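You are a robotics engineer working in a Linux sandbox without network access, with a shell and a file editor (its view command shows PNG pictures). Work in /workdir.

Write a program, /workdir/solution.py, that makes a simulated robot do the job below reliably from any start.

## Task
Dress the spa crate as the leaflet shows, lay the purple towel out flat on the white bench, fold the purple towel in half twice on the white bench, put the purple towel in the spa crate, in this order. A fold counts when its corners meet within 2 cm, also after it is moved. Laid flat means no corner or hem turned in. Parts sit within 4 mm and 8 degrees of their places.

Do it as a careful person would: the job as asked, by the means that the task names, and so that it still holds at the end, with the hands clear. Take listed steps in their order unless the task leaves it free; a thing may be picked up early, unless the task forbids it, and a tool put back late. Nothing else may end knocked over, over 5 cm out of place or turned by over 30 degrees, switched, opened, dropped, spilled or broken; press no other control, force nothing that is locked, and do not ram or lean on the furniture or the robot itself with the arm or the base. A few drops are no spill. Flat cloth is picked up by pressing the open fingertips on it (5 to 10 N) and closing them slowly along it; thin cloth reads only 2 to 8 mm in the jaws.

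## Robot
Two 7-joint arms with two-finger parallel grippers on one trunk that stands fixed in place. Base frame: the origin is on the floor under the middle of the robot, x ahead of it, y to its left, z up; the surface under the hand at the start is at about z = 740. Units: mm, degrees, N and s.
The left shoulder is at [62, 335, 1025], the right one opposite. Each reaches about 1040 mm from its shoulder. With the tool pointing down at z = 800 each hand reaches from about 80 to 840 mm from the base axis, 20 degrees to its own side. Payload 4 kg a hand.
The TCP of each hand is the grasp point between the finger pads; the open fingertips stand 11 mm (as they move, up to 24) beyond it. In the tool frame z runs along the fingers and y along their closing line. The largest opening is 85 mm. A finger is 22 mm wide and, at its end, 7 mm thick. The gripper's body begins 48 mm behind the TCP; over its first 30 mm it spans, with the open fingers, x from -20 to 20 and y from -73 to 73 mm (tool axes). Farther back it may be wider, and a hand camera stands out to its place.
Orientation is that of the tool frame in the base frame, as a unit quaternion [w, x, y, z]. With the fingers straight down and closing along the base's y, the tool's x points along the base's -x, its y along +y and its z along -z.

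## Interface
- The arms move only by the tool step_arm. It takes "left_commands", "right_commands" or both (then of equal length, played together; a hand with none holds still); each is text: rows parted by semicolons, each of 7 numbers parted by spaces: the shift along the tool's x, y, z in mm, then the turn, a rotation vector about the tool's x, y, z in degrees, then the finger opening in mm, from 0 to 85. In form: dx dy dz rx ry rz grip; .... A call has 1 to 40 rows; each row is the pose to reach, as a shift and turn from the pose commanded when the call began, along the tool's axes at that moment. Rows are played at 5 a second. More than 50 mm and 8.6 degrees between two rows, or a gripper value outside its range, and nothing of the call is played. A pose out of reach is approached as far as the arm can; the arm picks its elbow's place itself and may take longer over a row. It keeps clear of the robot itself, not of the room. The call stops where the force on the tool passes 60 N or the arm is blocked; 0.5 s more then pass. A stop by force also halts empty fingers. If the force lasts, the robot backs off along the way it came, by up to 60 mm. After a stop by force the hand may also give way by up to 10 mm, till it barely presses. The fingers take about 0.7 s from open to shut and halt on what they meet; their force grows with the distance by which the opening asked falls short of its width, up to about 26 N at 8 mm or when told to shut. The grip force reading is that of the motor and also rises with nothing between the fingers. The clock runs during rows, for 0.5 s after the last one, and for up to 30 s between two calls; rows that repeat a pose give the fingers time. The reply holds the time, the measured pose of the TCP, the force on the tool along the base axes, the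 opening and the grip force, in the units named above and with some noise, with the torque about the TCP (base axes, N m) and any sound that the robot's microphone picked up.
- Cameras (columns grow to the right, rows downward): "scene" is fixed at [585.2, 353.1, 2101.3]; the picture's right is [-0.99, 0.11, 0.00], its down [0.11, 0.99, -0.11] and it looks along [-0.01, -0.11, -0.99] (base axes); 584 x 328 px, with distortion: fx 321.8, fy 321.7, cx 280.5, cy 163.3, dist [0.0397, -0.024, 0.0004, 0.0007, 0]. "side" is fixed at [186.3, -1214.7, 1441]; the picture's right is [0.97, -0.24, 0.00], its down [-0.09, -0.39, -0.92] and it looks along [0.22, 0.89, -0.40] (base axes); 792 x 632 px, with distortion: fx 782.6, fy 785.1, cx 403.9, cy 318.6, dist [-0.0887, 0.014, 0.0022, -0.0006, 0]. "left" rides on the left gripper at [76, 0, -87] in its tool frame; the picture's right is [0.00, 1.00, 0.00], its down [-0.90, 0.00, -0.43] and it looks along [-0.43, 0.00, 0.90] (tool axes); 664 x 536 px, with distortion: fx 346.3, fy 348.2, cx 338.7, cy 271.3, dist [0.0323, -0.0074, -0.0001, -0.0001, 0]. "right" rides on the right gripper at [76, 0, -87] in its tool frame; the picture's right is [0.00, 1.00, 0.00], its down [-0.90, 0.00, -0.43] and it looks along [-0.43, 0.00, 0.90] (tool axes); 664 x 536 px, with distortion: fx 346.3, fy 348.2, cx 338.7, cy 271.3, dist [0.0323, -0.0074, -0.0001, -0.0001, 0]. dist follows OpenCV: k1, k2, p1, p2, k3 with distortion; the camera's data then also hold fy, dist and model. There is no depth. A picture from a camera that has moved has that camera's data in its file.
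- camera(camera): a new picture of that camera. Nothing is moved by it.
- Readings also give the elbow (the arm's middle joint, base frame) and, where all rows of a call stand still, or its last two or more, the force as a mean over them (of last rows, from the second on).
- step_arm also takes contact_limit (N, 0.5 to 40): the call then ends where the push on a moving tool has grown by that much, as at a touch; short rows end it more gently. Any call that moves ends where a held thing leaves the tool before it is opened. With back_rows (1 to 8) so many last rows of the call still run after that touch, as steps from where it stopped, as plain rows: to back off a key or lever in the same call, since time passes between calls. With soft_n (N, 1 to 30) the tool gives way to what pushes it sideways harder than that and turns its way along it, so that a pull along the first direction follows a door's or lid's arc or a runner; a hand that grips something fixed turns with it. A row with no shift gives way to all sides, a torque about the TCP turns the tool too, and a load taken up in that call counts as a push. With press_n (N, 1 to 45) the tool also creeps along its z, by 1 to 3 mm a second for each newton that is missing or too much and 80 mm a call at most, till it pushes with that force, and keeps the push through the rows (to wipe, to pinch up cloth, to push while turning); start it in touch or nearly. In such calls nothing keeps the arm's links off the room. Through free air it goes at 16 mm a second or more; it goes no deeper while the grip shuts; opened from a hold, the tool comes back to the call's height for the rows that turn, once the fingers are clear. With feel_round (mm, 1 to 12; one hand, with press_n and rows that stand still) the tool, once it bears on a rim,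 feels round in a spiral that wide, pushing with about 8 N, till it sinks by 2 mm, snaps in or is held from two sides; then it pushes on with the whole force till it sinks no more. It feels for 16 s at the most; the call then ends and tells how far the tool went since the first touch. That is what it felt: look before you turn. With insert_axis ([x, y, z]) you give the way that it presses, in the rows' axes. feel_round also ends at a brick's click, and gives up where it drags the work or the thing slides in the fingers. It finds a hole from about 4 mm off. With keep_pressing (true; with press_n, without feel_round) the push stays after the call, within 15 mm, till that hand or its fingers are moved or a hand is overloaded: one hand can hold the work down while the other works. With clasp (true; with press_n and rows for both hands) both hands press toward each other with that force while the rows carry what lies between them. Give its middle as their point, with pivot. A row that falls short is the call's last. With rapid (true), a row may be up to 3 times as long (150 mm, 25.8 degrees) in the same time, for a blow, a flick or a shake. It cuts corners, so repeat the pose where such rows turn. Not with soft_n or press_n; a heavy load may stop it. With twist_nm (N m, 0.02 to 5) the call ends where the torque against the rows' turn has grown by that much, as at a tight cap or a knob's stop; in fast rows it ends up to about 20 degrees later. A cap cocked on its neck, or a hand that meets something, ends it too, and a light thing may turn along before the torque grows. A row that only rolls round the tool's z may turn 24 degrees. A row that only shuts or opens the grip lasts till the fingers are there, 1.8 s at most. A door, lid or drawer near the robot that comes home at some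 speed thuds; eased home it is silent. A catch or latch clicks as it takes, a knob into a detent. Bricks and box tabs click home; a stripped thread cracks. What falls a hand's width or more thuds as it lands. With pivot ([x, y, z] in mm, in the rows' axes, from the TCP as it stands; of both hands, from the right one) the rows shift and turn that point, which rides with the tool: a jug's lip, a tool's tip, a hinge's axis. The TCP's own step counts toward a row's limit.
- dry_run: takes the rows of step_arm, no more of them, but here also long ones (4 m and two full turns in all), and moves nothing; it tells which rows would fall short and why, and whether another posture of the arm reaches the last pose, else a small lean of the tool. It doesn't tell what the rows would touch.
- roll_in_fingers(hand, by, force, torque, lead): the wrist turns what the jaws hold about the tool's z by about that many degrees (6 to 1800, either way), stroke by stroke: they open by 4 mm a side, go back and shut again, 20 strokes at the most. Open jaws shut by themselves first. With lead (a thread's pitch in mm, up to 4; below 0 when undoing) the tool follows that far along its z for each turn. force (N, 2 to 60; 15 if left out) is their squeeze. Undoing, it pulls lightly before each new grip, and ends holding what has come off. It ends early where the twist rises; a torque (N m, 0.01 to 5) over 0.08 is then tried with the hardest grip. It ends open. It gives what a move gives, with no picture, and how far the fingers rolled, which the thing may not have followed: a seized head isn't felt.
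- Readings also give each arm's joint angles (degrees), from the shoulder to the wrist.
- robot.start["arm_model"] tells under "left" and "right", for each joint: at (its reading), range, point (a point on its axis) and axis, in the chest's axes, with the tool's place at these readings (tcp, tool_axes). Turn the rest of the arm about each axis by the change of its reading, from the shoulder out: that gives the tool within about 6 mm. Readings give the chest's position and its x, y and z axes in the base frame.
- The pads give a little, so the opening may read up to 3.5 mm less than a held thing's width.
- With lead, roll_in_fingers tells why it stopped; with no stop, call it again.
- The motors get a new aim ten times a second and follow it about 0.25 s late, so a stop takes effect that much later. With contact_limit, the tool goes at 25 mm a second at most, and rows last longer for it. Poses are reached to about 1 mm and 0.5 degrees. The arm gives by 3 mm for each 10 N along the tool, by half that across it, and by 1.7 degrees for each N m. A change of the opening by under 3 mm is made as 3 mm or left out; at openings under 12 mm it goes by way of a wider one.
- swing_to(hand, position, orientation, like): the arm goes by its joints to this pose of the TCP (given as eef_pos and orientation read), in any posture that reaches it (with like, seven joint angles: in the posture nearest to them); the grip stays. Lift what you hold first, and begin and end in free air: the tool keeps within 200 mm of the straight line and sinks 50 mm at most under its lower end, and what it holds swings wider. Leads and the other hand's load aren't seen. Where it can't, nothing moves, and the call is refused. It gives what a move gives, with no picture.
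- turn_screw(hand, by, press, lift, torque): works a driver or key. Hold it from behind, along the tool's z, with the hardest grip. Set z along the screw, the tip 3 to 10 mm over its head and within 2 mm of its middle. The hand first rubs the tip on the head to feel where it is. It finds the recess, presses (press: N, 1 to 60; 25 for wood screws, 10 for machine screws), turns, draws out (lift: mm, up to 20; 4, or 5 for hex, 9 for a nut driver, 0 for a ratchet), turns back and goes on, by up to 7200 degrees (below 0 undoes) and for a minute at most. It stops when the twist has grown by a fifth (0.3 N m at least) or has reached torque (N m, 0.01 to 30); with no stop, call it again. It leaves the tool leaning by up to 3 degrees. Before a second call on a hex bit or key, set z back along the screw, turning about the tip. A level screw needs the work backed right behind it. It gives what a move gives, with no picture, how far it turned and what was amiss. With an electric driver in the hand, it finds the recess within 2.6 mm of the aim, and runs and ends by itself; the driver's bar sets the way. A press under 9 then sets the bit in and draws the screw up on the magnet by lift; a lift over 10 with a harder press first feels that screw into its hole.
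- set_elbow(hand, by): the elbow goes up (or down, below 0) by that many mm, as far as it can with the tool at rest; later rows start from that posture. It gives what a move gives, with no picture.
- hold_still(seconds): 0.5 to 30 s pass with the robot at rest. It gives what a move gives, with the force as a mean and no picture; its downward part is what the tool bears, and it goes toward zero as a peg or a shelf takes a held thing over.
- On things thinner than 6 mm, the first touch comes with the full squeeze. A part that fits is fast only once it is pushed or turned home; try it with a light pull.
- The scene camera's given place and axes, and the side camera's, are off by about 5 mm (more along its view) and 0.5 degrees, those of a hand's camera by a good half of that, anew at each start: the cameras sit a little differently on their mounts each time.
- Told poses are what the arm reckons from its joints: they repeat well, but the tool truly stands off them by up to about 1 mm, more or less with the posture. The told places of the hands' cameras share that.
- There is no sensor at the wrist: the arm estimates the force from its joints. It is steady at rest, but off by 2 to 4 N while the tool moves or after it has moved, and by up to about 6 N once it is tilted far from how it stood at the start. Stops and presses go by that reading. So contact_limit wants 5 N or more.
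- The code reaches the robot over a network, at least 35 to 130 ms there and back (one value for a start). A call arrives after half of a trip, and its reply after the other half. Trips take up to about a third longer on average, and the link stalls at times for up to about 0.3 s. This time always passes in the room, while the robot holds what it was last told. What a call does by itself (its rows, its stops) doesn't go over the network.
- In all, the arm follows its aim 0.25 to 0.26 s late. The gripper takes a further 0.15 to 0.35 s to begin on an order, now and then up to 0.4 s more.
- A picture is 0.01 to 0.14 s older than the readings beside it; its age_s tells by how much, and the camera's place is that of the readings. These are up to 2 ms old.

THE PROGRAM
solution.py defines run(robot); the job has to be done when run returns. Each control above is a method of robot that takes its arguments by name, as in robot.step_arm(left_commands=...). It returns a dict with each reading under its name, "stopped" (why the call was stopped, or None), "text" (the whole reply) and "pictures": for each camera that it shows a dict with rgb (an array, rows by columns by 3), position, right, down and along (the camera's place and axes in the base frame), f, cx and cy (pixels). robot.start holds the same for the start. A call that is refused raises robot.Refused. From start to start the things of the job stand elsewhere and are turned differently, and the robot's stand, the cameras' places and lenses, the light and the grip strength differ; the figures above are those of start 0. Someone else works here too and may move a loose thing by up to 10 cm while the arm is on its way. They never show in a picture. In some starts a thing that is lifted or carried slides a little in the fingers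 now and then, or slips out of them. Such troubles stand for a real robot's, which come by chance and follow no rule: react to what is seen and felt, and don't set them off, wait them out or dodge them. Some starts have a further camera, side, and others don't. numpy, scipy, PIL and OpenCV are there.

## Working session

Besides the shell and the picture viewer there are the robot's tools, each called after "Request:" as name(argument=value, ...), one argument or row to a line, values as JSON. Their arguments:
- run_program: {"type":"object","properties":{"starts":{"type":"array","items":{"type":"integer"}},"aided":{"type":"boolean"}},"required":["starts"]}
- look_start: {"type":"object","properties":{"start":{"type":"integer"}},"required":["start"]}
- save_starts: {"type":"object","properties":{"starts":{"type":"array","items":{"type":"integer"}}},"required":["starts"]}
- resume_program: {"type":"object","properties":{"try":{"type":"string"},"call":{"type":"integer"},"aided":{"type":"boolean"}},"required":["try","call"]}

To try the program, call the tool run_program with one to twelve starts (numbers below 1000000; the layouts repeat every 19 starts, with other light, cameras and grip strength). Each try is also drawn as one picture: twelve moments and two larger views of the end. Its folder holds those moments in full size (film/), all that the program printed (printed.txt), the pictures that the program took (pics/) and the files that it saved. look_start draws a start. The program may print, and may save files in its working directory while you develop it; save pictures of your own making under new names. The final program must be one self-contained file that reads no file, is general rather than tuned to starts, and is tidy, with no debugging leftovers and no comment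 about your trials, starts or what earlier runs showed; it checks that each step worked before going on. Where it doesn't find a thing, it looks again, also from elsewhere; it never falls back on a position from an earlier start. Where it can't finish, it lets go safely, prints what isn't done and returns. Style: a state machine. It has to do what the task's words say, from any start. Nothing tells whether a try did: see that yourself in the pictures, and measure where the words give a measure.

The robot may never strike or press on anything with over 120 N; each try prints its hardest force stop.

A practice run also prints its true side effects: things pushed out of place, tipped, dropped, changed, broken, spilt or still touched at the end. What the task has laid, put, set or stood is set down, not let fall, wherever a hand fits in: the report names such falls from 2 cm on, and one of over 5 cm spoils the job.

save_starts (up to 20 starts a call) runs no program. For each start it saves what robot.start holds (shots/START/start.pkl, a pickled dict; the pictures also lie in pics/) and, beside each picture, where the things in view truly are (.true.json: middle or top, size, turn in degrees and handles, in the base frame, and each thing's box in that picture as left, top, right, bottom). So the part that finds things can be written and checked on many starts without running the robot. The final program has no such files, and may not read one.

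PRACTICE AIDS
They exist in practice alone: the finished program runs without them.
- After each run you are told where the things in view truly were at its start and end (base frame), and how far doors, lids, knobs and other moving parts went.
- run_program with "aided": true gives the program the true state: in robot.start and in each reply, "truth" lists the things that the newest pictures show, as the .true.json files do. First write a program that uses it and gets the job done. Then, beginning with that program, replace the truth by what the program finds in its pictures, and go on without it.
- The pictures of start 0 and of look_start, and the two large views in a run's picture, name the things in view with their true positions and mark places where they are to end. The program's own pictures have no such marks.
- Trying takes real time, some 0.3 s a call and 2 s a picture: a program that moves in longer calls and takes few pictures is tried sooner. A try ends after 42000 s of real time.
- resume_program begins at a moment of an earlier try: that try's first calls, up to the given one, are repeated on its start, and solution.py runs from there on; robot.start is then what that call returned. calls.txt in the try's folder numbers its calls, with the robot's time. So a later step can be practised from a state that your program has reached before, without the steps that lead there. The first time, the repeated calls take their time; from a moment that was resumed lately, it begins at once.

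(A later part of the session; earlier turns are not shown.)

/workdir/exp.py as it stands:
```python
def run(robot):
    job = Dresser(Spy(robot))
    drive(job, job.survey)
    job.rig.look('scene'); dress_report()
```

View /workdir/work/a.png

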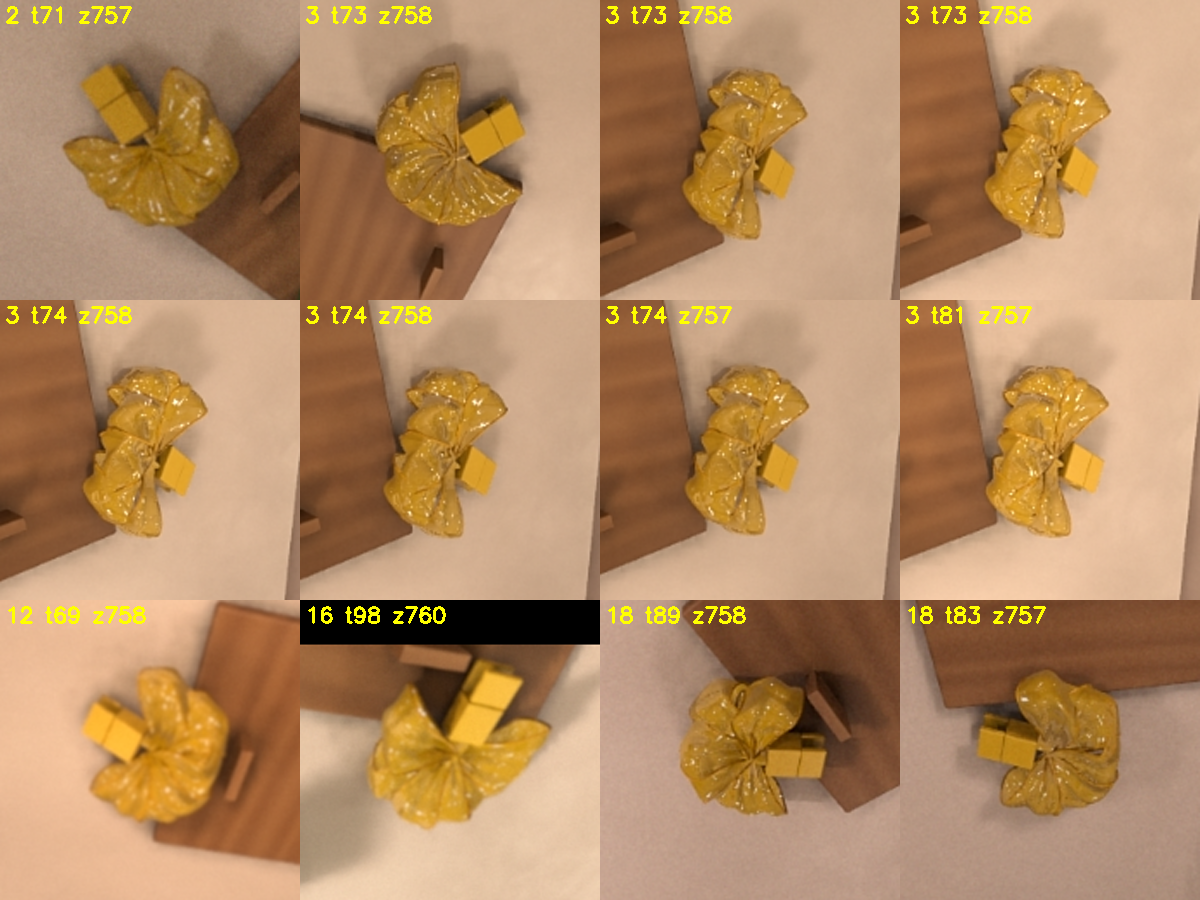

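```bash
cd /workdir; ls; wc -l src/*.py exp.py; cat build.sh; cat src/a_base.py src/b_view.py
```

```text
build.sh
exp.py
lib0.py
old
pics
runs
shots
solution.py
src
start0
tools
work
  175 src/a_base.py
  181 src/b_view.py
   93 src/c_crate.py
  224 src/d_parts.py
  242 src/e_plan.py
  147 src/f_rig.py
  330 src/g_dress.py
   82 src/x_dbg.py
    4 src/x_ids.py
    4 exp.py
 1482 total
#!/bin/bash
# build.sh file... : solution.py = library + given files
cat src/[a-w]_*.py "$@" > solution.py && python3 -m pyflakes solution.py 2>/dev/null; python3 -c "import ast;ast.parse(open('solution.py').read())"
from collections import Counter
from dataclasses import dataclass, replace
from functools import cached_property
from itertools import product

import cv2
import numpy as np
from scipy import ndimage
from scipy.spatial.transform import Rotation

HANDS = ("left", "right")
UP = np.array([0.0, 0.0, 1.0])
BENCH_Z = 740.0


# ---------------------------------------------------------------- geometry

def unit(v):
    v = np.asarray(v, float)
    return v / np.maximum(np.linalg.norm(v, axis=-1, keepdims=True), 1e-9)


def norm(v):
    return np.linalg.norm(v, axis=-1)


def turn(axis, degrees):
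    return from_rotvec(unit(axis) * np.asarray(degrees, float)[..., None])


def rotvec(matrix):
    return np.degrees(Rotation.from_matrix(matrix).as_rotvec())


def from_rotvec(degrees):
    return Rotation.from_rotvec(np.radians(degrees)).as_matrix()


def angle_between(a, b):
    return np.degrees(np.arccos(np.clip((unit(a) * unit(b)).sum(-1), -1, 1)))


def heading(degrees):
    a = np.radians(degrees)
    return np.stack([np.cos(a), np.sin(a), np.zeros_like(a)], -1)


def bearing(v):
    v = np.asarray(v, float)
    return np.degrees(np.arctan2(v[..., 1], v[..., 0]))


def wrap(degrees, period=360.0):
    return (degrees + period / 2) % period - period / 2


def at(xy, z):
    return np.array([xy[0], xy[1], z], float)


class Pose:
    """A place p and axes R; both may carry leading batch dimensions."""

    def __init__(self, p=(0, 0, 0), R=np.eye(3)):
        p, R = np.asarray(p, float), np.asarray(R, float)
        batch = np.broadcast_shapes(p.shape[:-1], R.shape[:-2])
        self.p, self.R = np.broadcast_to(p, batch + (3,)), np.broadcast_to(R, batch + (3, 3))

    def __matmul__(self, other):
        return Pose(self.p + (self.R @ other.p[..., None])[..., 0], self.R @ other.R)

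    def __getitem__(self, index):
        return Pose(self.p[index], self.R[index])

    def inv(self):
        back = np.swapaxes(self.R, -1, -2)
        return Pose(-(back @ self.p[..., None])[..., 0], back)

    def apply(self, points):
        points = np.asarray(points, float)
        if self.p.ndim == 1:
            return points @ self.R.T + self.p
        return points @ np.swapaxes(self.R, -1, -2) + self.p[..., None, :]

    def moved(self, shift):
        return Pose(self.p + shift, self.R)

    def backed(self, mm):
        return Pose(self.p - mm * self.R[..., 2], self.R)

    def at_height(self, z):
        return Pose(at(self.p, z), self.R)

    def nudged(self, change, axes=np.eye(3)):
        """Shifted and turned about its own place by six numbers (mm, degrees) along the given axes."""
        return Pose(self.p + change[..., :3] @ axes.T, from_rotvec(change[..., 3:6] @ axes.T) @ self.R)

    @property
    def yaw(self):
        return bearing(self.R[..., 0])

    @staticmethod
    def stack(poses):
        return Pose([x.p for x in poses], [x.R for x in poses])


def tool_axes(side, lean=0.0):
    """Fingers down, the camera on the side `side` (degrees), the fingertips swung that way by `lean`."""
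    side, lean = np.broadcast_arrays(np.asarray(side, float), np.radians(lean))
    out, c, s = heading(side), np.cos(lean)[..., None], np.sin(lean)[..., None]
    x, z = c * out + s * UP, s * out - c * UP
    return np.stack([x, np.cross(z, x), z], -1)


def box_corners(low, high):
    return np.array(list(product(*zip(low, high))), float)


def between(a, b, share):
    return Pose(a.p + (b.p - a.p) * share, a.R @ from_rotvec(rotvec(a.R.T @ b.R) * share))


# ---------------------------------------------------------------- the arms

class Arm:
    """Shoulder, elbow and wrist of one arm, for telling which poses it reaches with ease."""

    def __init__(self, model, chest):
        point, axis = np.array(model["point"]), np.array(model["axis"])
        self.shoulder = at(point[0], point[1][2]) + chest
        self.upper = norm(point[3] - point[1])
        self.lower = norm(point[5] - point[3])
        self.hand = norm(np.array(model["tcp"]) - point[5])
        self.low, self.high = np.array(model["range"]).T
        links = [UP, point[3] - point[1], point[5] - point[3], np.array(model["tcp"]) - point[5]]
        self.sign = np.ones(7)
        self.sign[::2] = [np.sign(a @ link) for a, link in zip(axis[::2], links)]

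    def solve(self, pose, swivel=0.0):
        """Joint readings, the spare reach in mm, the elbow and the wrist."""
        wrist = pose.p - self.hand * pose.R[..., 2]
        span = wrist - self.shoulder
        length = norm(span)
        spare = self.upper + self.lower - length
        length = np.clip(length, 150.0, self.upper + self.lower - 0.5)[..., None]
        along = unit(span)
        side = unit(np.cross(UP, along))
        rise = np.cross(along, side)
        s = np.radians(swivel)
        foot = (self.upper ** 2 - self.lower ** 2 + length ** 2) / (2 * length)
        bulge = np.cos(s) * rise + np.sin(s) * side
        upper = foot * along + np.sqrt(self.upper ** 2 - foot ** 2) * bulge
        hinge = np.cross(bulge, along)
        u, f, z = unit(upper), unit(length * along - upper), pose.R[..., 2]

        def angle(a, b, about):
            return np.degrees(np.arctan2((np.cross(a, b) * about).sum(-1), (a * b).sum(-1)))

        lift = unit(np.cross(UP, u) + 1e-3 * side)
        lift = lift * np.sign((lift * side).sum(-1, keepdims=True) + 1e-9)
        bend = unit(np.cross(f, z) + 1e-6 * hinge)
        q = np.stack([bearing(np.cross(lift, UP)), angle(UP, u, lift), angle(lift, hinge, u), angle(u, f, hinge),
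                      angle(hinge, bend, f), angle(f, z, bend), angle(bend, -pose.R[..., 1], z)], -1)
        return q * self.sign, spare, self.shoulder + upper, wrist

    def ease(self, pose):
        """How far (in degrees) the pose keeps the joints from their ends and the upper arm from leaning back."""
        q, spare, _, _ = self.solve(pose)
        room = np.minimum(q - self.low, self.high - q) - [0, 0, 0, 3, 15, 3, 15]
        return np.min([room.min(-1), np.abs(q[..., 5]) - 12, (spare - 12) / 2, q[..., 1] + 12], axis=0)


def tip_reach(opening):
    """How far the fingertips stand beyond the TCP."""
    return 24.2 - 57.15 + np.sqrt(57.15 ** 2 - (opening / 2 - 5.5) ** 2)


# ---------------------------------------------------------------- pictures

COLOURS = {
    "purple": lambda red, blue: (blue > 0.27) & (red > 0) & (red < blue),
    "pink": lambda red, blue: (red > 0.14) & (red < 0.6) & (blue > -0.08) & (blue < 0.22),
    "wood": lambda red, blue: (red > 0.08) & (red < 0.6) & (blue < -0.2) & (blue > -0.62),
    "teak": lambda red, blue: (red > 0.26) & (red < 0.6) & (blue < -0.2) & (blue > -0.62),
    "white": lambda red, blue: np.hypot(red, blue) < 0.12,
    "yellow": lambda red, blue: ndimage.binary_dilation((blue < -0.6) & (red > -0.1) & (red < 0.33), iterations=10,
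                                                        mask=(blue < -0.27) & (red > -0.1) & (red < -0.36 * blue)),
    "orange": lambda red, blue: (blue < -0.62) & (red > 0.38),
    "red": lambda red, blue: (red > 0.85) & (blue > -0.3) & (blue < 0.6),
    "green": lambda red, blue: (red < -0.25) & (blue < -0.15),
    "blue": lambda red, blue: (red < -0.2) & (blue > 0.15),
}


class View:
    """One picture with its camera; a hand's camera comes with the correction of its mount and the fingers' place."""

    def __init__(self, picture, mount=Pose(), tool=None, opening=85.0):
        self.rgb = np.ascontiguousarray(picture["rgb"], np.uint8)
        axes = np.array([picture["right"], picture["down"], picture["along"]], float).T
        self.told = Pose(picture["position"], Rotation.from_matrix(axes).as_matrix())
        self.pose = self.told @ mount
        self.tool, self.opening = tool, opening
        self.focal = np.array([picture["f"], picture.get("fy", picture["f"])], float)
        self.centre = np.array([picture["cx"], picture["cy"]], float)
        self.dist = np.array(picture.get("dist", np.zeros(5)), float)
        self.size = np.array(self.rgb.shape[1::-1])

    def distort(self, xy):
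        k1, k2, p1, p2, k3 = self.dist
        x, y = xy[..., 0], xy[..., 1]
        r2 = np.minimum(x * x + y * y, 3.0)
        gain = 1 + r2 * (k1 + r2 * (k2 + r2 * k3))
        return np.stack([x * gain + 2 * p1 * x * y + p2 * (r2 + 2 * x * x),
                         y * gain + p1 * (r2 + 2 * y * y) + 2 * p2 * x * y], -1)

    def project(self, points, pose=None):
        local = (pose or self.pose).inv().apply(points)
        xy = np.clip(local[..., :2] / np.maximum(local[..., 2:], 1.0), -20, 20)
        return self.distort(xy) * self.focal + self.centre

    def rays(self, pixels):
        seen = (np.asarray(pixels, float) - self.centre) / self.focal
        xy = seen.copy()
        for _ in range(6):
            xy += seen - self.distort(xy)
        return unit(np.concatenate([xy, np.ones_like(xy[..., :1])], -1) @ self.pose.R.T)

    def on_plane(self, pixels, z):
        rays = self.rays(pixels)
        return self.pose.p + rays * ((z - self.pose.p[2]) / np.minimum(rays[..., 2], -1e-3))[..., None]

    def pixel_size(self, point):
        """What a pixel measures at the point, in mm."""
        return max((point - self.pose.p) @ self.pose.R[:, 2], 30.0) / self.focal[0]

    def cover(self, points, margin=0):
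        """The pixels that the convex hull of the points covers."""
        canvas = np.zeros(self.rgb.shape[:2], np.uint8)
        hull = cv2.convexHull(np.round(self.project(points)).astype(np.int32))
        cv2.fillConvexPoly(canvas, hull, 1)
        if margin >= 1:
            cv2.polylines(canvas, [hull], True, 1, int(2 * margin))
        return canvas > 0

    @cached_property
    def hidden(self):
        """The pixels that the camera's own fingers take, and the picture's border."""
        mask = np.ones(self.rgb.shape[:2], bool)
        mask[3:-3, 3:-3] = False
        tip, half = tip_reach(self.opening), self.opening / 2
        for side in (1, -1) if self.tool else ():
            finger = box_corners((-12, half, tip - 40), (12, half + 14, tip + 1))
            links = np.vstack([box_corners((-18, half - 1, tip - 52), (18, half + 26, tip - 38)),
                               box_corners((-21, 8, -85), (21, 70, -78))])
            for points in (finger, links):
                mask |= self.cover(self.tool.apply(points * [1, side, 1]), 3)
        return mask

    @cached_property
    def tones(self):
        """Redness and blueness (log ratios to green, against the white bench) and log brightness."""
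        level = np.log(cv2.GaussianBlur(self.rgb.astype(np.float32), (0, 0), 0.7) + 4)
        red, blue = level[..., 0] - level[..., 1], level[..., 2] - level[..., 1]
        pale = (np.hypot(red - 0.17, blue + 0.16) < 0.11) & (self.rgb[..., 1] > 110)
        white = (np.median(red[pale]), np.median(blue[pale])) if pale.mean() > 0.05 else (0.17, -0.16)
        return {"red": red - white[0], "blue": blue - white[1], "light": level[..., 1]}

    def mask(self, colour):
        return COLOURS[colour](self.tones["red"], self.tones["blue"]) & (self.rgb.max(-1) > 14)

    def steps(self, pixels, normals, reach, covered, tones=None):
        """Looks along each normal for the steepest step (a rise of the tone named): where it is, if there is one."""
        steps = np.arange(-reach - 2, reach + 2.1, 0.5)
        probes = pixels[:, None] + steps[:, None] * normals[:, None]
        probes = probes + np.array([-1.5, 0, 1.5])[:, None, None, None] * (normals[:, ::-1] * [1, -1])[:, None]

        def profile(image, order=1):
            return ndimage.gaussian_filter1d(sample(image, probes).mean(0), 1.3, order=order) * 2

        if tones is None:
            slope = norm(np.dstack([profile(self.rgb[..., k]) for k in range(3)])) / (profile(self.rgb[..., 1], 0) + 60)
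        else:
            slope = sum(profile(self.tones[tone]) * (tones == tone)[:, None] for tone in set(tones))
        peak = slope[:, 3:-3].argmax(1) + 3
        before, top, after = (slope[np.arange(len(peak)), peak + k] for k in (-1, 0, 1))
        offset = steps[peak] + 0.25 * (before - after) / np.minimum(before - 2 * top + after, -1e-6)
        found = pixels + offset[:, None] * normals
        good = (top > 0.025) & (top >= before) & (top >= after)
        return found, good & (sample(covered, pixels, 1) < 0.1) & (sample(covered, found, 1) < 0.1)


def sample(image, pixels, outside=0.0):
    return ndimage.map_coordinates(image.astype(np.float32, copy=False), np.moveaxis(pixels, -1, 0)[::-1],
                                   order=1, cval=outside)


def largest(mask):
    labels, _ = ndimage.label(mask)
    return labels == np.bincount(labels[mask]).argmax() if mask.any() else mask


class Grid:
    """A top view of part of the bench: rows run along x, columns along y."""

    def __init__(self, low, high, cell):
        self.low, self.cell = np.array(low, float), cell
        self.xy = np.stack(np.meshgrid(*[np.arange(a, b, cell) for a, b in zip(low, high)], indexing="ij"), -1)

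    def draw(self, view, image, z, outside=0.0):
        return sample(image, view.project(np.dstack([self.xy, np.full(self.xy.shape[:2], z)])), outside)

    def index(self, xy):
        return (np.asarray(xy)[..., :2] - self.low) / self.cell

    def place(self, index):
        return self.low + np.asarray(index) * self.cell


def locate(views, marks, yaws, cell=5.0):
    """Where on the bench a pattern of marks (colour, weight, points) fits the views best: its pose and its score."""
    grid = Grid((0, -650), (1200, 900), cell)
    layers = {}
    for colour, _, points in marks:
        for z in set(points[:, 2]) - {z for c, z in layers if c == colour}:
            seen = [grid.draw(v, np.where(v.hidden, 0, v.mask(colour) - 0.25), BENCH_Z + z) for v in views]
            layers[colour, z] = np.clip(np.sum(seen, 0), 0, 0.75) / 0.75
    rim = int(260 / cell)
    rows, columns = np.array(grid.xy.shape[:2]) - 2 * rim
    best = (-np.inf, None)
    for yaw in yaws:
        score = np.zeros((rows, columns), np.float32)
        for colour, weight, points in marks:
            for (i, j), z in zip(np.round(points @ turn(UP, yaw)[:2].T / cell).astype(int) + rim, points[:, 2]):
                score += weight / len(points) * layers[colour, z][i:i + rows, j:j + columns]
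        score = cv2.GaussianBlur(score, (0, 0), 1.0)
        if score.max() > best[0]:
            index = np.array(np.unravel_index(score.argmax(), score.shape)) + rim
            best = (score.max(), Pose(at(grid.place(index), BENCH_Z), turn(UP, yaw)))
    return best[1], best[0]


def fit(residuals, sigmas, scales=(8, 4, 2, 1, 1, 1)):
    """Robust least squares for numbers expected within their sigmas of zero: the numbers and the cost left."""
    sigmas = np.asarray(sigmas, float)
    x, probes = np.zeros(len(sigmas)), np.vstack([np.zeros(len(sigmas)), 0.05 * np.eye(len(sigmas))])
    for scale in scales:
        r = residuals(x + probes)
        slopes, weights = (r[1:] - r[0]) / 0.05, 1 / (1 + (r[0] / scale) ** 2)
        x = x - np.linalg.solve(slopes * weights @ slopes.T + np.diag(sigmas ** -2.0),
                                slopes @ (weights * r[0]) + x / sigmas ** 2)
    return x, np.log1p(residuals(x[None])[0] ** 2).sum() + ((x / sigmas) ** 2).sum()


def lattice(xs, ys, z):
    return np.array(list(product(xs, ys, [z])), float)
```

```bash
cd /workdir; cat src/c_crate.py src/d_parts.py
```

```text
# ---------------------------------------------------------------- the crate, the board and the leaflet
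# Each has its frame on the bench under its middle.

CRATE_HALF, WALL, RIM, FLOOR = np.array([135.0, 131.0]), 6.0, 36.0, 5.0
INSERT_EDGE, INSERT_TOP, POCKET_X, POCKET_FLOOR = -68.0, 27.0, -99.0, 8.0
BOARD_TOP = 8.0
POCKETS = {"bottle": (93.0, 22.0), "jar": (31.0, 25.0), "soap": (-31.0, (27.0, 15.0)), "candle": (-93.0, 22.0)}

CRATE_MARKS = [
    ("pink", 1.0, lattice((-118, -80), np.linspace(-115, 115, 9), 30)),
    ("wood", 1.0, lattice(np.linspace(-55, 120, 4), np.linspace(-115, 115, 5), 20)),
    ("white", 0.5, np.vstack([lattice((-152, 152), (-110, 0, 110), 20), lattice((-110, 0, 110), (-148, 148), 20)])),
]
BOARD_MARKS = [
    ("teak", 1.0, lattice((-58, 0, 58), np.linspace(-103, 103, 6), 8)),
    ("white", 0.7, np.vstack([lattice((-82, 82), (-100, -35, 35, 100), 8), lattice((-50, 0, 50), (-127, 127), 8)])),
]


def on_leaflet(places):
    """Points of the leaflet's leaning sheet, from their distances across it and up it."""
    across, up = np.array(places, float).T
    return np.stack([across, up * 0.537 - 91, up * 0.844], -1)


LEAFLET_MARKS = [
    ("wood", 1.0, on_leaflet([(u, v) for u in (122, 147, 172) for v in (30, 62, 94)])),
    ("wood", 1.0, on_leaflet([(-155, 183), (-135, 183), (-115, 183), (-135, 197), (-15, 68), (10, 68), (0, 82)])),
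    ("white", 1.0, on_leaflet([(-70, 30), (70, 30), (200, 30), (200, 94), (68, 94), (-70, 125), (-140, 125), (0, 125),
                               (-70, 150), (70, 150), (-200, 150), (-170, 225), (-100, 225), (50, 270), (150, 270)])),
]


def crate_edges(eye):
    """The crate's edges as seen from a place in its frame: points, the way across which a tone rises, that tone."""
    edges = []

    def line(normal, distance, z, low, high, rise, tone, pitch=9.0):
        normal = np.array(normal, float)
        for along in np.linspace(low, high, int((high - low) / pitch) + 1):
            edges.append((at(normal * distance + np.abs(normal[::-1]) * along, z), at(normal * rise, 0), tone))

    for normal in ((1, 0), (-1, 0), (0, 1), (0, -1)):
        half, length = CRATE_HALF if normal[0] else CRATE_HALF[::-1]
        if eye[:2] @ normal < half - WALL:
            line(normal, half + 0.2, RIM - 1.6, 12 - length, length - 12, 1, "blue")
            if normal[0] <= 0:
                line(normal, half - WALL, INSERT_TOP, 15 - length, length - 15 if normal[0] else -76, -1, "blue")
    if eye[0] < INSERT_EDGE:
        line((1, 0), INSERT_EDGE, INSERT_TOP, -105, 105, -1, "blue")
    for y, size in POCKETS.values():
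        if np.isscalar(size):
            for way in heading(np.arange(0.0, 360, 15)):
                edges.append((np.array([POCKET_X, y, INSERT_TOP]) + size * way, way, "light"))
            continue
        for side in (1, -1):
            line((side, 0), side * POCKET_X + size[0], INSERT_TOP, y - 10, y + 10, 1, "light", 6)
            line((0, side), side * y + size[1], INSERT_TOP, POCKET_X - 22, POCKET_X + 22, 1, "light", 6)
    return [np.array(column) for column in zip(*edges)]


def match_edges(view, camera, crate, reach, covered):
    """Looks across each edge for its step: the points of those found, their pixels and the edges' normals."""
    points, across, tones = crate_edges(crate.inv().apply(camera.p))
    pixels = view.project(crate.apply(points), camera)
    along = unit(view.project(crate.apply(points + np.cross(across, UP)), camera) - pixels)
    normal = along[:, ::-1] * [1, -1]
    normal *= np.sign((normal * (view.project(crate.apply(points + across), camera) - pixels)).sum(-1))[:, None]
    found, good = view.steps(pixels, normal, max(2.5, reach / view.pixel_size(crate.p)), covered, tones)
    return points[good], found[good], normal[good]


def fit_crate(views, crate, calibrate=False, covers=None):
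    """Fits the crate's edges, with `calibrate` the camera's mount too: pose, mount, points that fit, points in view."""
    covers = covers or [view.hidden for view in views]
    sigmas = [30, 30, 0.001, 0.001, 0.001, 10] + ([3, 3, 3, 0.3, 0.3, 0.3] if calibrate else [0.001] * 6)
    mount = known = Pose() if calibrate else views[0].told.inv() @ views[0].pose
    for reach in (12, 6, 3, 2, 1):
        matches = [match_edges(v, v.told @ mount, crate, reach, cover) for v, cover in zip(views, covers)]

        def residuals(x):
            pose, offset = crate.nudged(x), known.nudged(x[:, 6:])
            return np.hstack([((v.project(pose.apply(points), v.told @ offset) - pixels) * normal).sum(-1) / 0.6
                              for v, (points, pixels, normal) in zip(views, matches)])

        x, _ = fit(residuals, sigmas, (16, 8, reach + 1, reach, reach))
        agreed = (np.abs(residuals(x[None])) < 2.5).sum()
        crate, mount = crate.nudged(x), known.nudged(x[6:])
    shown = sum((sample(cover, v.project(crate.apply(crate_edges(crate.inv().apply(v.pose.p))[0])), 1) < 0.1).sum()
                for v, cover in zip(views, covers))
    return crate, mount, agreed, shown


# ---------------------------------------------------------------- the parts
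# Each has its frame in its middle, with z toward its top.

WAYS = heading(np.arange(0.0, 360, 10))


class Part:
    """A part's size, its hull, its coloured skin (points, normals), its white band and where the fingers take it."""

    def __init__(self, name, colour, size, hull, skin, band, holds):
        self.name, self.colour, self.half = name, colour, np.array(size) / 2
        self.hull, self.skin, self.band, self.holds = np.array(hull, float), np.array(skin, float), band, holds
        self.round = size[0] == size[1]

    def rests(self):
        """The ways it can rest: its axes and the height of its middle."""
        lying = turn(UP, np.arange(0.0, 360, 30)) @ turn((1, 0, 0), 80 if self is BOW else 90)
        if self is BOW:
            return [(axes, 13.0) for axes in lying]
        if self.round:
            return [(np.eye(3), self.half[2])] + [(axes, self.half[1]) for axes in lying[:6]]
        return ([(axes, self.half[2]) for axes in turn(UP, np.arange(0.0, 180, 30))]
                + [(axes, self.half[1]) for axes in lying[:6]]
                + [(axes @ turn(UP, 90), self.half[0]) for axes in lying[:6]])

    def plain(self, eye):
        """The points of the skin that face the eye squarely enough to show their colour."""
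        points, normals = self.skin
        return points[(unit(eye - points) * normals).sum(-1) >= 0.55 * norm(normals)]

    def flipped(self, pose):
        """The pose that shows the same patch of colour upside down."""
        heights = self.skin[0][:, 2]
        return pose @ Pose((heights.max() + heights.min()) * UP, turn((0, 1, 0), 180))

    def seat(self):
        """Its place in the crate's frame."""
        if self is BOW:
            return Pose((100.0, WALL / 2 - CRATE_HALF[1], 59.0))
        return Pose((POCKET_X, POCKETS[self.name][0], POCKET_FLOOR + self.half[2]))


def rims(*circles):
    """Points and normals of circles given by radius, height and the normal's angle over the level."""
    return (np.vstack([radius * WAYS + z * UP for radius, z, _ in circles]),
            np.vstack([np.cos(np.radians(a)) * WAYS + np.sin(np.radians(a)) * UP for _, _, a in circles]))


SOAP_HULL = box_corners((-25, -13, -34), (25, 13, 34))
BOW_HULL = [(7, 7, -36), (-7, 7, -36), (6, -5, -35), (-8, -4, -35), (36, 8, -21), (-34, 11, -17),
            (38, -3, -13), (-37, -1, -19), (39, 6, 1), (-39, 7, -5), (38, -2, 12), (-39, -6, -2),
            (36, 1, 17), (-35, 7, 16), (31, -10, 23), (-33, -7, 22), (18, 15, 26), (-23, 4, 30),
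            (21, -6, 29), (-19, -12, 28), (-1, 16, 31), (-3, -5, 32), (-1, 6, 36), (-23, -18, 20)]
JAR = Part("jar", "blue", (46, 46, 68), rims((23, -34, 0), (23, 33.5, 0))[0],
           rims((23, -34, -90), (23, -34, 0), (23, 18.5, 0)), 11.5, (24, 14, 4))
BOTTLE = Part("bottle", "orange", (40, 40, 110), rims((20, -54.5, 0), (20, 30, 0))[0],
              rims((20, -54.5, -90), (20, -54.5, 0), (20, 30, 0), (20, 30, 55), (13, 36, 55)), 22, (22, 14, 0))
CANDLE = Part("candle", "red", (40, 40, 50), rims((20, -24.5, 0), (20, 24.5, 0))[0],
              rims((20, -24.5, -90), (20, -24.5, 0), (20, 24.5, 0), (20, 24.5, 90)), 11.5, (30, 26, 20, 12, 4))
SOAP = Part("soap", "green", (50, 26, 68), SOAP_HULL,
            (np.tile(SOAP_HULL, (3, 1)), np.vstack([np.sign(SOAP_HULL) * axis for axis in np.eye(3)])), 30.5, (24, 14, 4))
BOW = Part("bow", "yellow", (79, 35, 70), BOW_HULL, (BOW_HULL, np.zeros((len(BOW_HULL), 3))), None, (0,))
PARTS = (JAR, BOTTLE, CANDLE, SOAP, BOW)


class Patch:
    """A part's patch of colour in one view: how far it reaches each way, and which ways it may be cut short."""

    def __init__(self, view, part, mask, barred):
        self.view, self.mask = view, mask
        pixels = np.argwhere(mask)[:, ::-1].astype(float)
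        reach = pixels @ WAYS[:, :2].T
        self.reach = reach.max(0) + 0.3
        others = np.any([view.mask(other.colour) for other in PARTS if other is not part], axis=0)
        rim = ndimage.binary_dilation(ndimage.binary_opening(others, iterations=2) | barred, iterations=3)[mask]
        self.cut = (reach > self.reach - 1.0)[rim].any(0)
        self.place = view.on_plane(pixels.mean(0), BENCH_Z + 25)
        self.area = len(pixels) * view.pixel_size(self.place) ** 2

    @staticmethod
    def find(view, part, barred):
        """The largest patch of the part's colour outside the barred pixels, or None."""
        mask = ndimage.binary_opening(view.mask(part.colour) & ~barred, np.ones((2, 2)))
        if not mask.any():
            return None
        place = view.on_plane(np.median(np.argwhere(mask), 0)[::-1], BENCH_Z + 25)
        labels, _ = ndimage.label(ndimage.binary_dilation(mask, iterations=int(2 + 4 / view.pixel_size(place))))
        patch = Patch(view, part, mask & (labels == np.bincount(labels[mask]).argmax()), barred)
        return patch if patch.area > 120 else None

    @staticmethod
    def near(view, part, pose):
        return Patch.find(view, part, view.hidden | ~view.cover(pose.apply(box_corners(-part.half - 14, part.half + 14))))

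    def lies_on(self, part, pose):
        """Whether the patch keeps within the part's skin at that pose."""
        margin = max(2, 2.5 / self.view.pixel_size(pose.p))
        return self.view.cover(pose.apply(part.skin[0]), margin)[self.mask].mean() > 0.95

    def misfit(self, whole, plain):
        """How far the patch reaches beyond the whole skin, or falls short of what should show plainly, each way."""
        size = self.view.pixel_size(whole.reshape(-1, 3).mean(0))
        spare, short = ((self.view.project(points) @ WAYS[:, :2].T).max(-2, initial=-1e4) - self.reach
                        for points in (whole, plain))
        misfit = np.minimum(spare, 0) + (0.7 * np.maximum(short, 0) + 0.1 * np.clip(spare, 0, 4 / size)) * ~self.cut
        return misfit * size / np.hypot(0.5, 0.7 * size)


def fit_patches(part, patches, pose, sigmas, axes=np.eye(3), squeeze=1.0):
    """Fits the part's skin to its patches, from a pose that is right within the sigmas: pose and cost."""
    scale, near = np.array([squeeze, 1, 1]), pose
    for _ in range(2):
        plain = [part.plain(near.inv().apply(patch.view.pose.p)) * scale for patch in patches]

        def residuals(x):
            trial = pose.nudged(x, axes)
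            return np.hstack([patch.misfit(trial.apply(part.skin[0] * scale), trial.apply(points))
                              for patch, points in zip(patches, plain)]) / 1.5

        change, cost = fit(residuals, sigmas, (30, 15, 8, 4, 2, 1, 1))
        near = pose.nudged(change, axes)
    return near, cost / len(patches)


def outline(view, hull, pose):
    """Points along the outline of a hull, some pixels apart, and the outline's normals in the picture."""
    pixels = view.project(pose.apply(hull))
    order = cv2.convexHull(pixels.astype(np.float32), returnPoints=False)[:, 0]
    order = np.append(order, order[0])
    length = np.append(0, np.cumsum(norm(np.diff(pixels[order], axis=0))))
    marks = (np.arange(48) + 0.5) / 48 * length[-1]
    points = np.stack([np.interp(marks, length, hull[order, k]) for k in range(3)], -1)
    along = unit(np.diff(pixels[order], axis=0))[np.searchsorted(length, marks) - 1]
    return points, along[:, ::-1] * [1, -1]


def fit_outline(part, views, pose, sigmas, axes=np.eye(3)):
    """Fits the part's outline to the edges near it: the pose, and the share of the outline that has an edge."""
    near = pose
    for reach in (5, 2.5, 1.2):
        matches, shown = [], 0
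        for view in views:
            points, normals = outline(view, part.hull, near)
            pixels, size = view.project(near.apply(points)), view.pixel_size(near.p)
            covered = view.hidden
            if part is BOTTLE:
                covered = covered | view.cover(near.apply(rims((13, 36, 0), (13, 55, 0))[0]), 1)
            found, good = view.steps(pixels, normals, max(2.0, reach / size), covered)
            matches.append((view, points[good], found[good], normals[good], np.hypot(0.7, 0.4 / size)))
            shown += (sample(covered, pixels, 1) < 0.1).sum()

        def residuals(x):
            return np.hstack([((view.project(pose.nudged(x, axes).apply(points)) - found) * normals).sum(-1) / noise
                              for view, points, found, normals, noise in matches])

        change, _ = fit(residuals, sigmas, (12, 6, 3, 2, 1, 1))
        near = pose.nudged(change, axes)
    return near, (np.abs(residuals(change[None])) < 1.5).sum() / max(shown, 20)


def band_share(part, pose, views):
    """How plainly the white band shows where this pose puts it."""
    share = 0.0
    for view in views:
        eye = pose.inv().apply(view.pose.p)
        if part.round:
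            points = part.half[0] * heading(bearing(eye) + np.linspace(-45, 45, 25))
        elif abs(eye[1]) > 0.4 * norm(eye):
            points = lattice(np.linspace(-21, 21, 25), [np.sign(eye[1]) * part.half[1]], 0)
        else:
            continue
        pixels = view.project(pose.apply(points + (part.band + np.arange(-2.0, 2.1))[:, None, None] * UP))
        depth = np.hypot(view.tones["red"], view.tones["blue"])
        pale = np.clip(1 - sample(depth, pixels, 9) / np.median(depth[view.mask(part.colour)]), 0, 1)
        share += (pale * (sample(view.hidden, pixels, 1) < 0.1)).mean(-1).max() / view.pixel_size(pose.p)
    return share


def notch_share(pose, patches):
    """How much yellow lies in the two notches beside the bow's clip."""
    notches = pose.apply([(x, 4, z) for x in (-21, -15, 15, 21) for z in (-31, -25)])
    return np.mean([sample(patch.mask, patch.view.project(notches)) for patch in patches])


def pose_part(part, patches):
    """The resting pose that explains the patches and the outline best, and whether it explains them well."""
    views, level = [patch.view for patch in patches], (0.2, 0.2)
    place = max(patches, key=lambda patch: patch.area).place
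    fits = []
    for axes, height in part.rests():
        pose, cost = fit_patches(part, patches, Pose(at(place, BENCH_Z + 4 + height), axes), (200, 200, 4, *level, 30))
        surface = min((0, BOARD_TOP), key=lambda z: abs(BENCH_Z + z + height - pose.p[2]))
        fits.append((pose.at_height(BENCH_Z + surface + height), cost))
    if part is BOW:
        pose, cost = min(fits, key=lambda found: found[1] + 40 * notch_share(found[0], patches))
        return fit_patches(part, patches, pose, (5, 5, 0.2, *level, 5))[0], cost < 45
    fits = [(*found, (5, 5, 0.3, *level, 5)) for found in fits[:1] + sorted(fits[1:], key=lambda found: found[1])[:3]]
    if len(patches) > 1:
        pose, cost = fit_patches(part, patches, min(fits, key=lambda found: found[1])[0], (30, 30, 15, 12, 12, 30))
        fits.append((pose, cost + 12, (5, 5, 3, 3, 3, 5)))
    options = []
    for pose, cost, sigmas in fits:
        if abs(pose.R[2, 2]) < 0.7:
            pose = max(pose, part.flipped(pose), key=lambda option: band_share(part, option, views))
        pose, share = fit_outline(part, views, pose, sigmas)
        options.append((cost + 50 * (1 - share), pose))
    cost, pose = min(options, key=lambda option: option[0])
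    return pose, cost < 50


def follow_part(part, view, pose, sigmas, axes=np.eye(3), squeeze=1.0):
    """The part's pose from one more view, given how it may have moved; None unless the view bears it out."""
    patch = Patch.near(view, part, pose)
    if part is BOW:
        pose, cost = fit_patches(part, [patch], pose, sigmas, axes, squeeze) if patch else (None, np.inf)
        return pose if cost < 30 else None
    starts = [pose] + ([fit_patches(part, [patch], pose, np.multiply(sigmas, 3), axes)[0]] if patch else [])
    for start in starts:
        found, share = fit_outline(part, [view], start, sigmas, axes)
        if share > 0.55 and (patch is None or patch.lies_on(part, found)):
            return found
    return None
```

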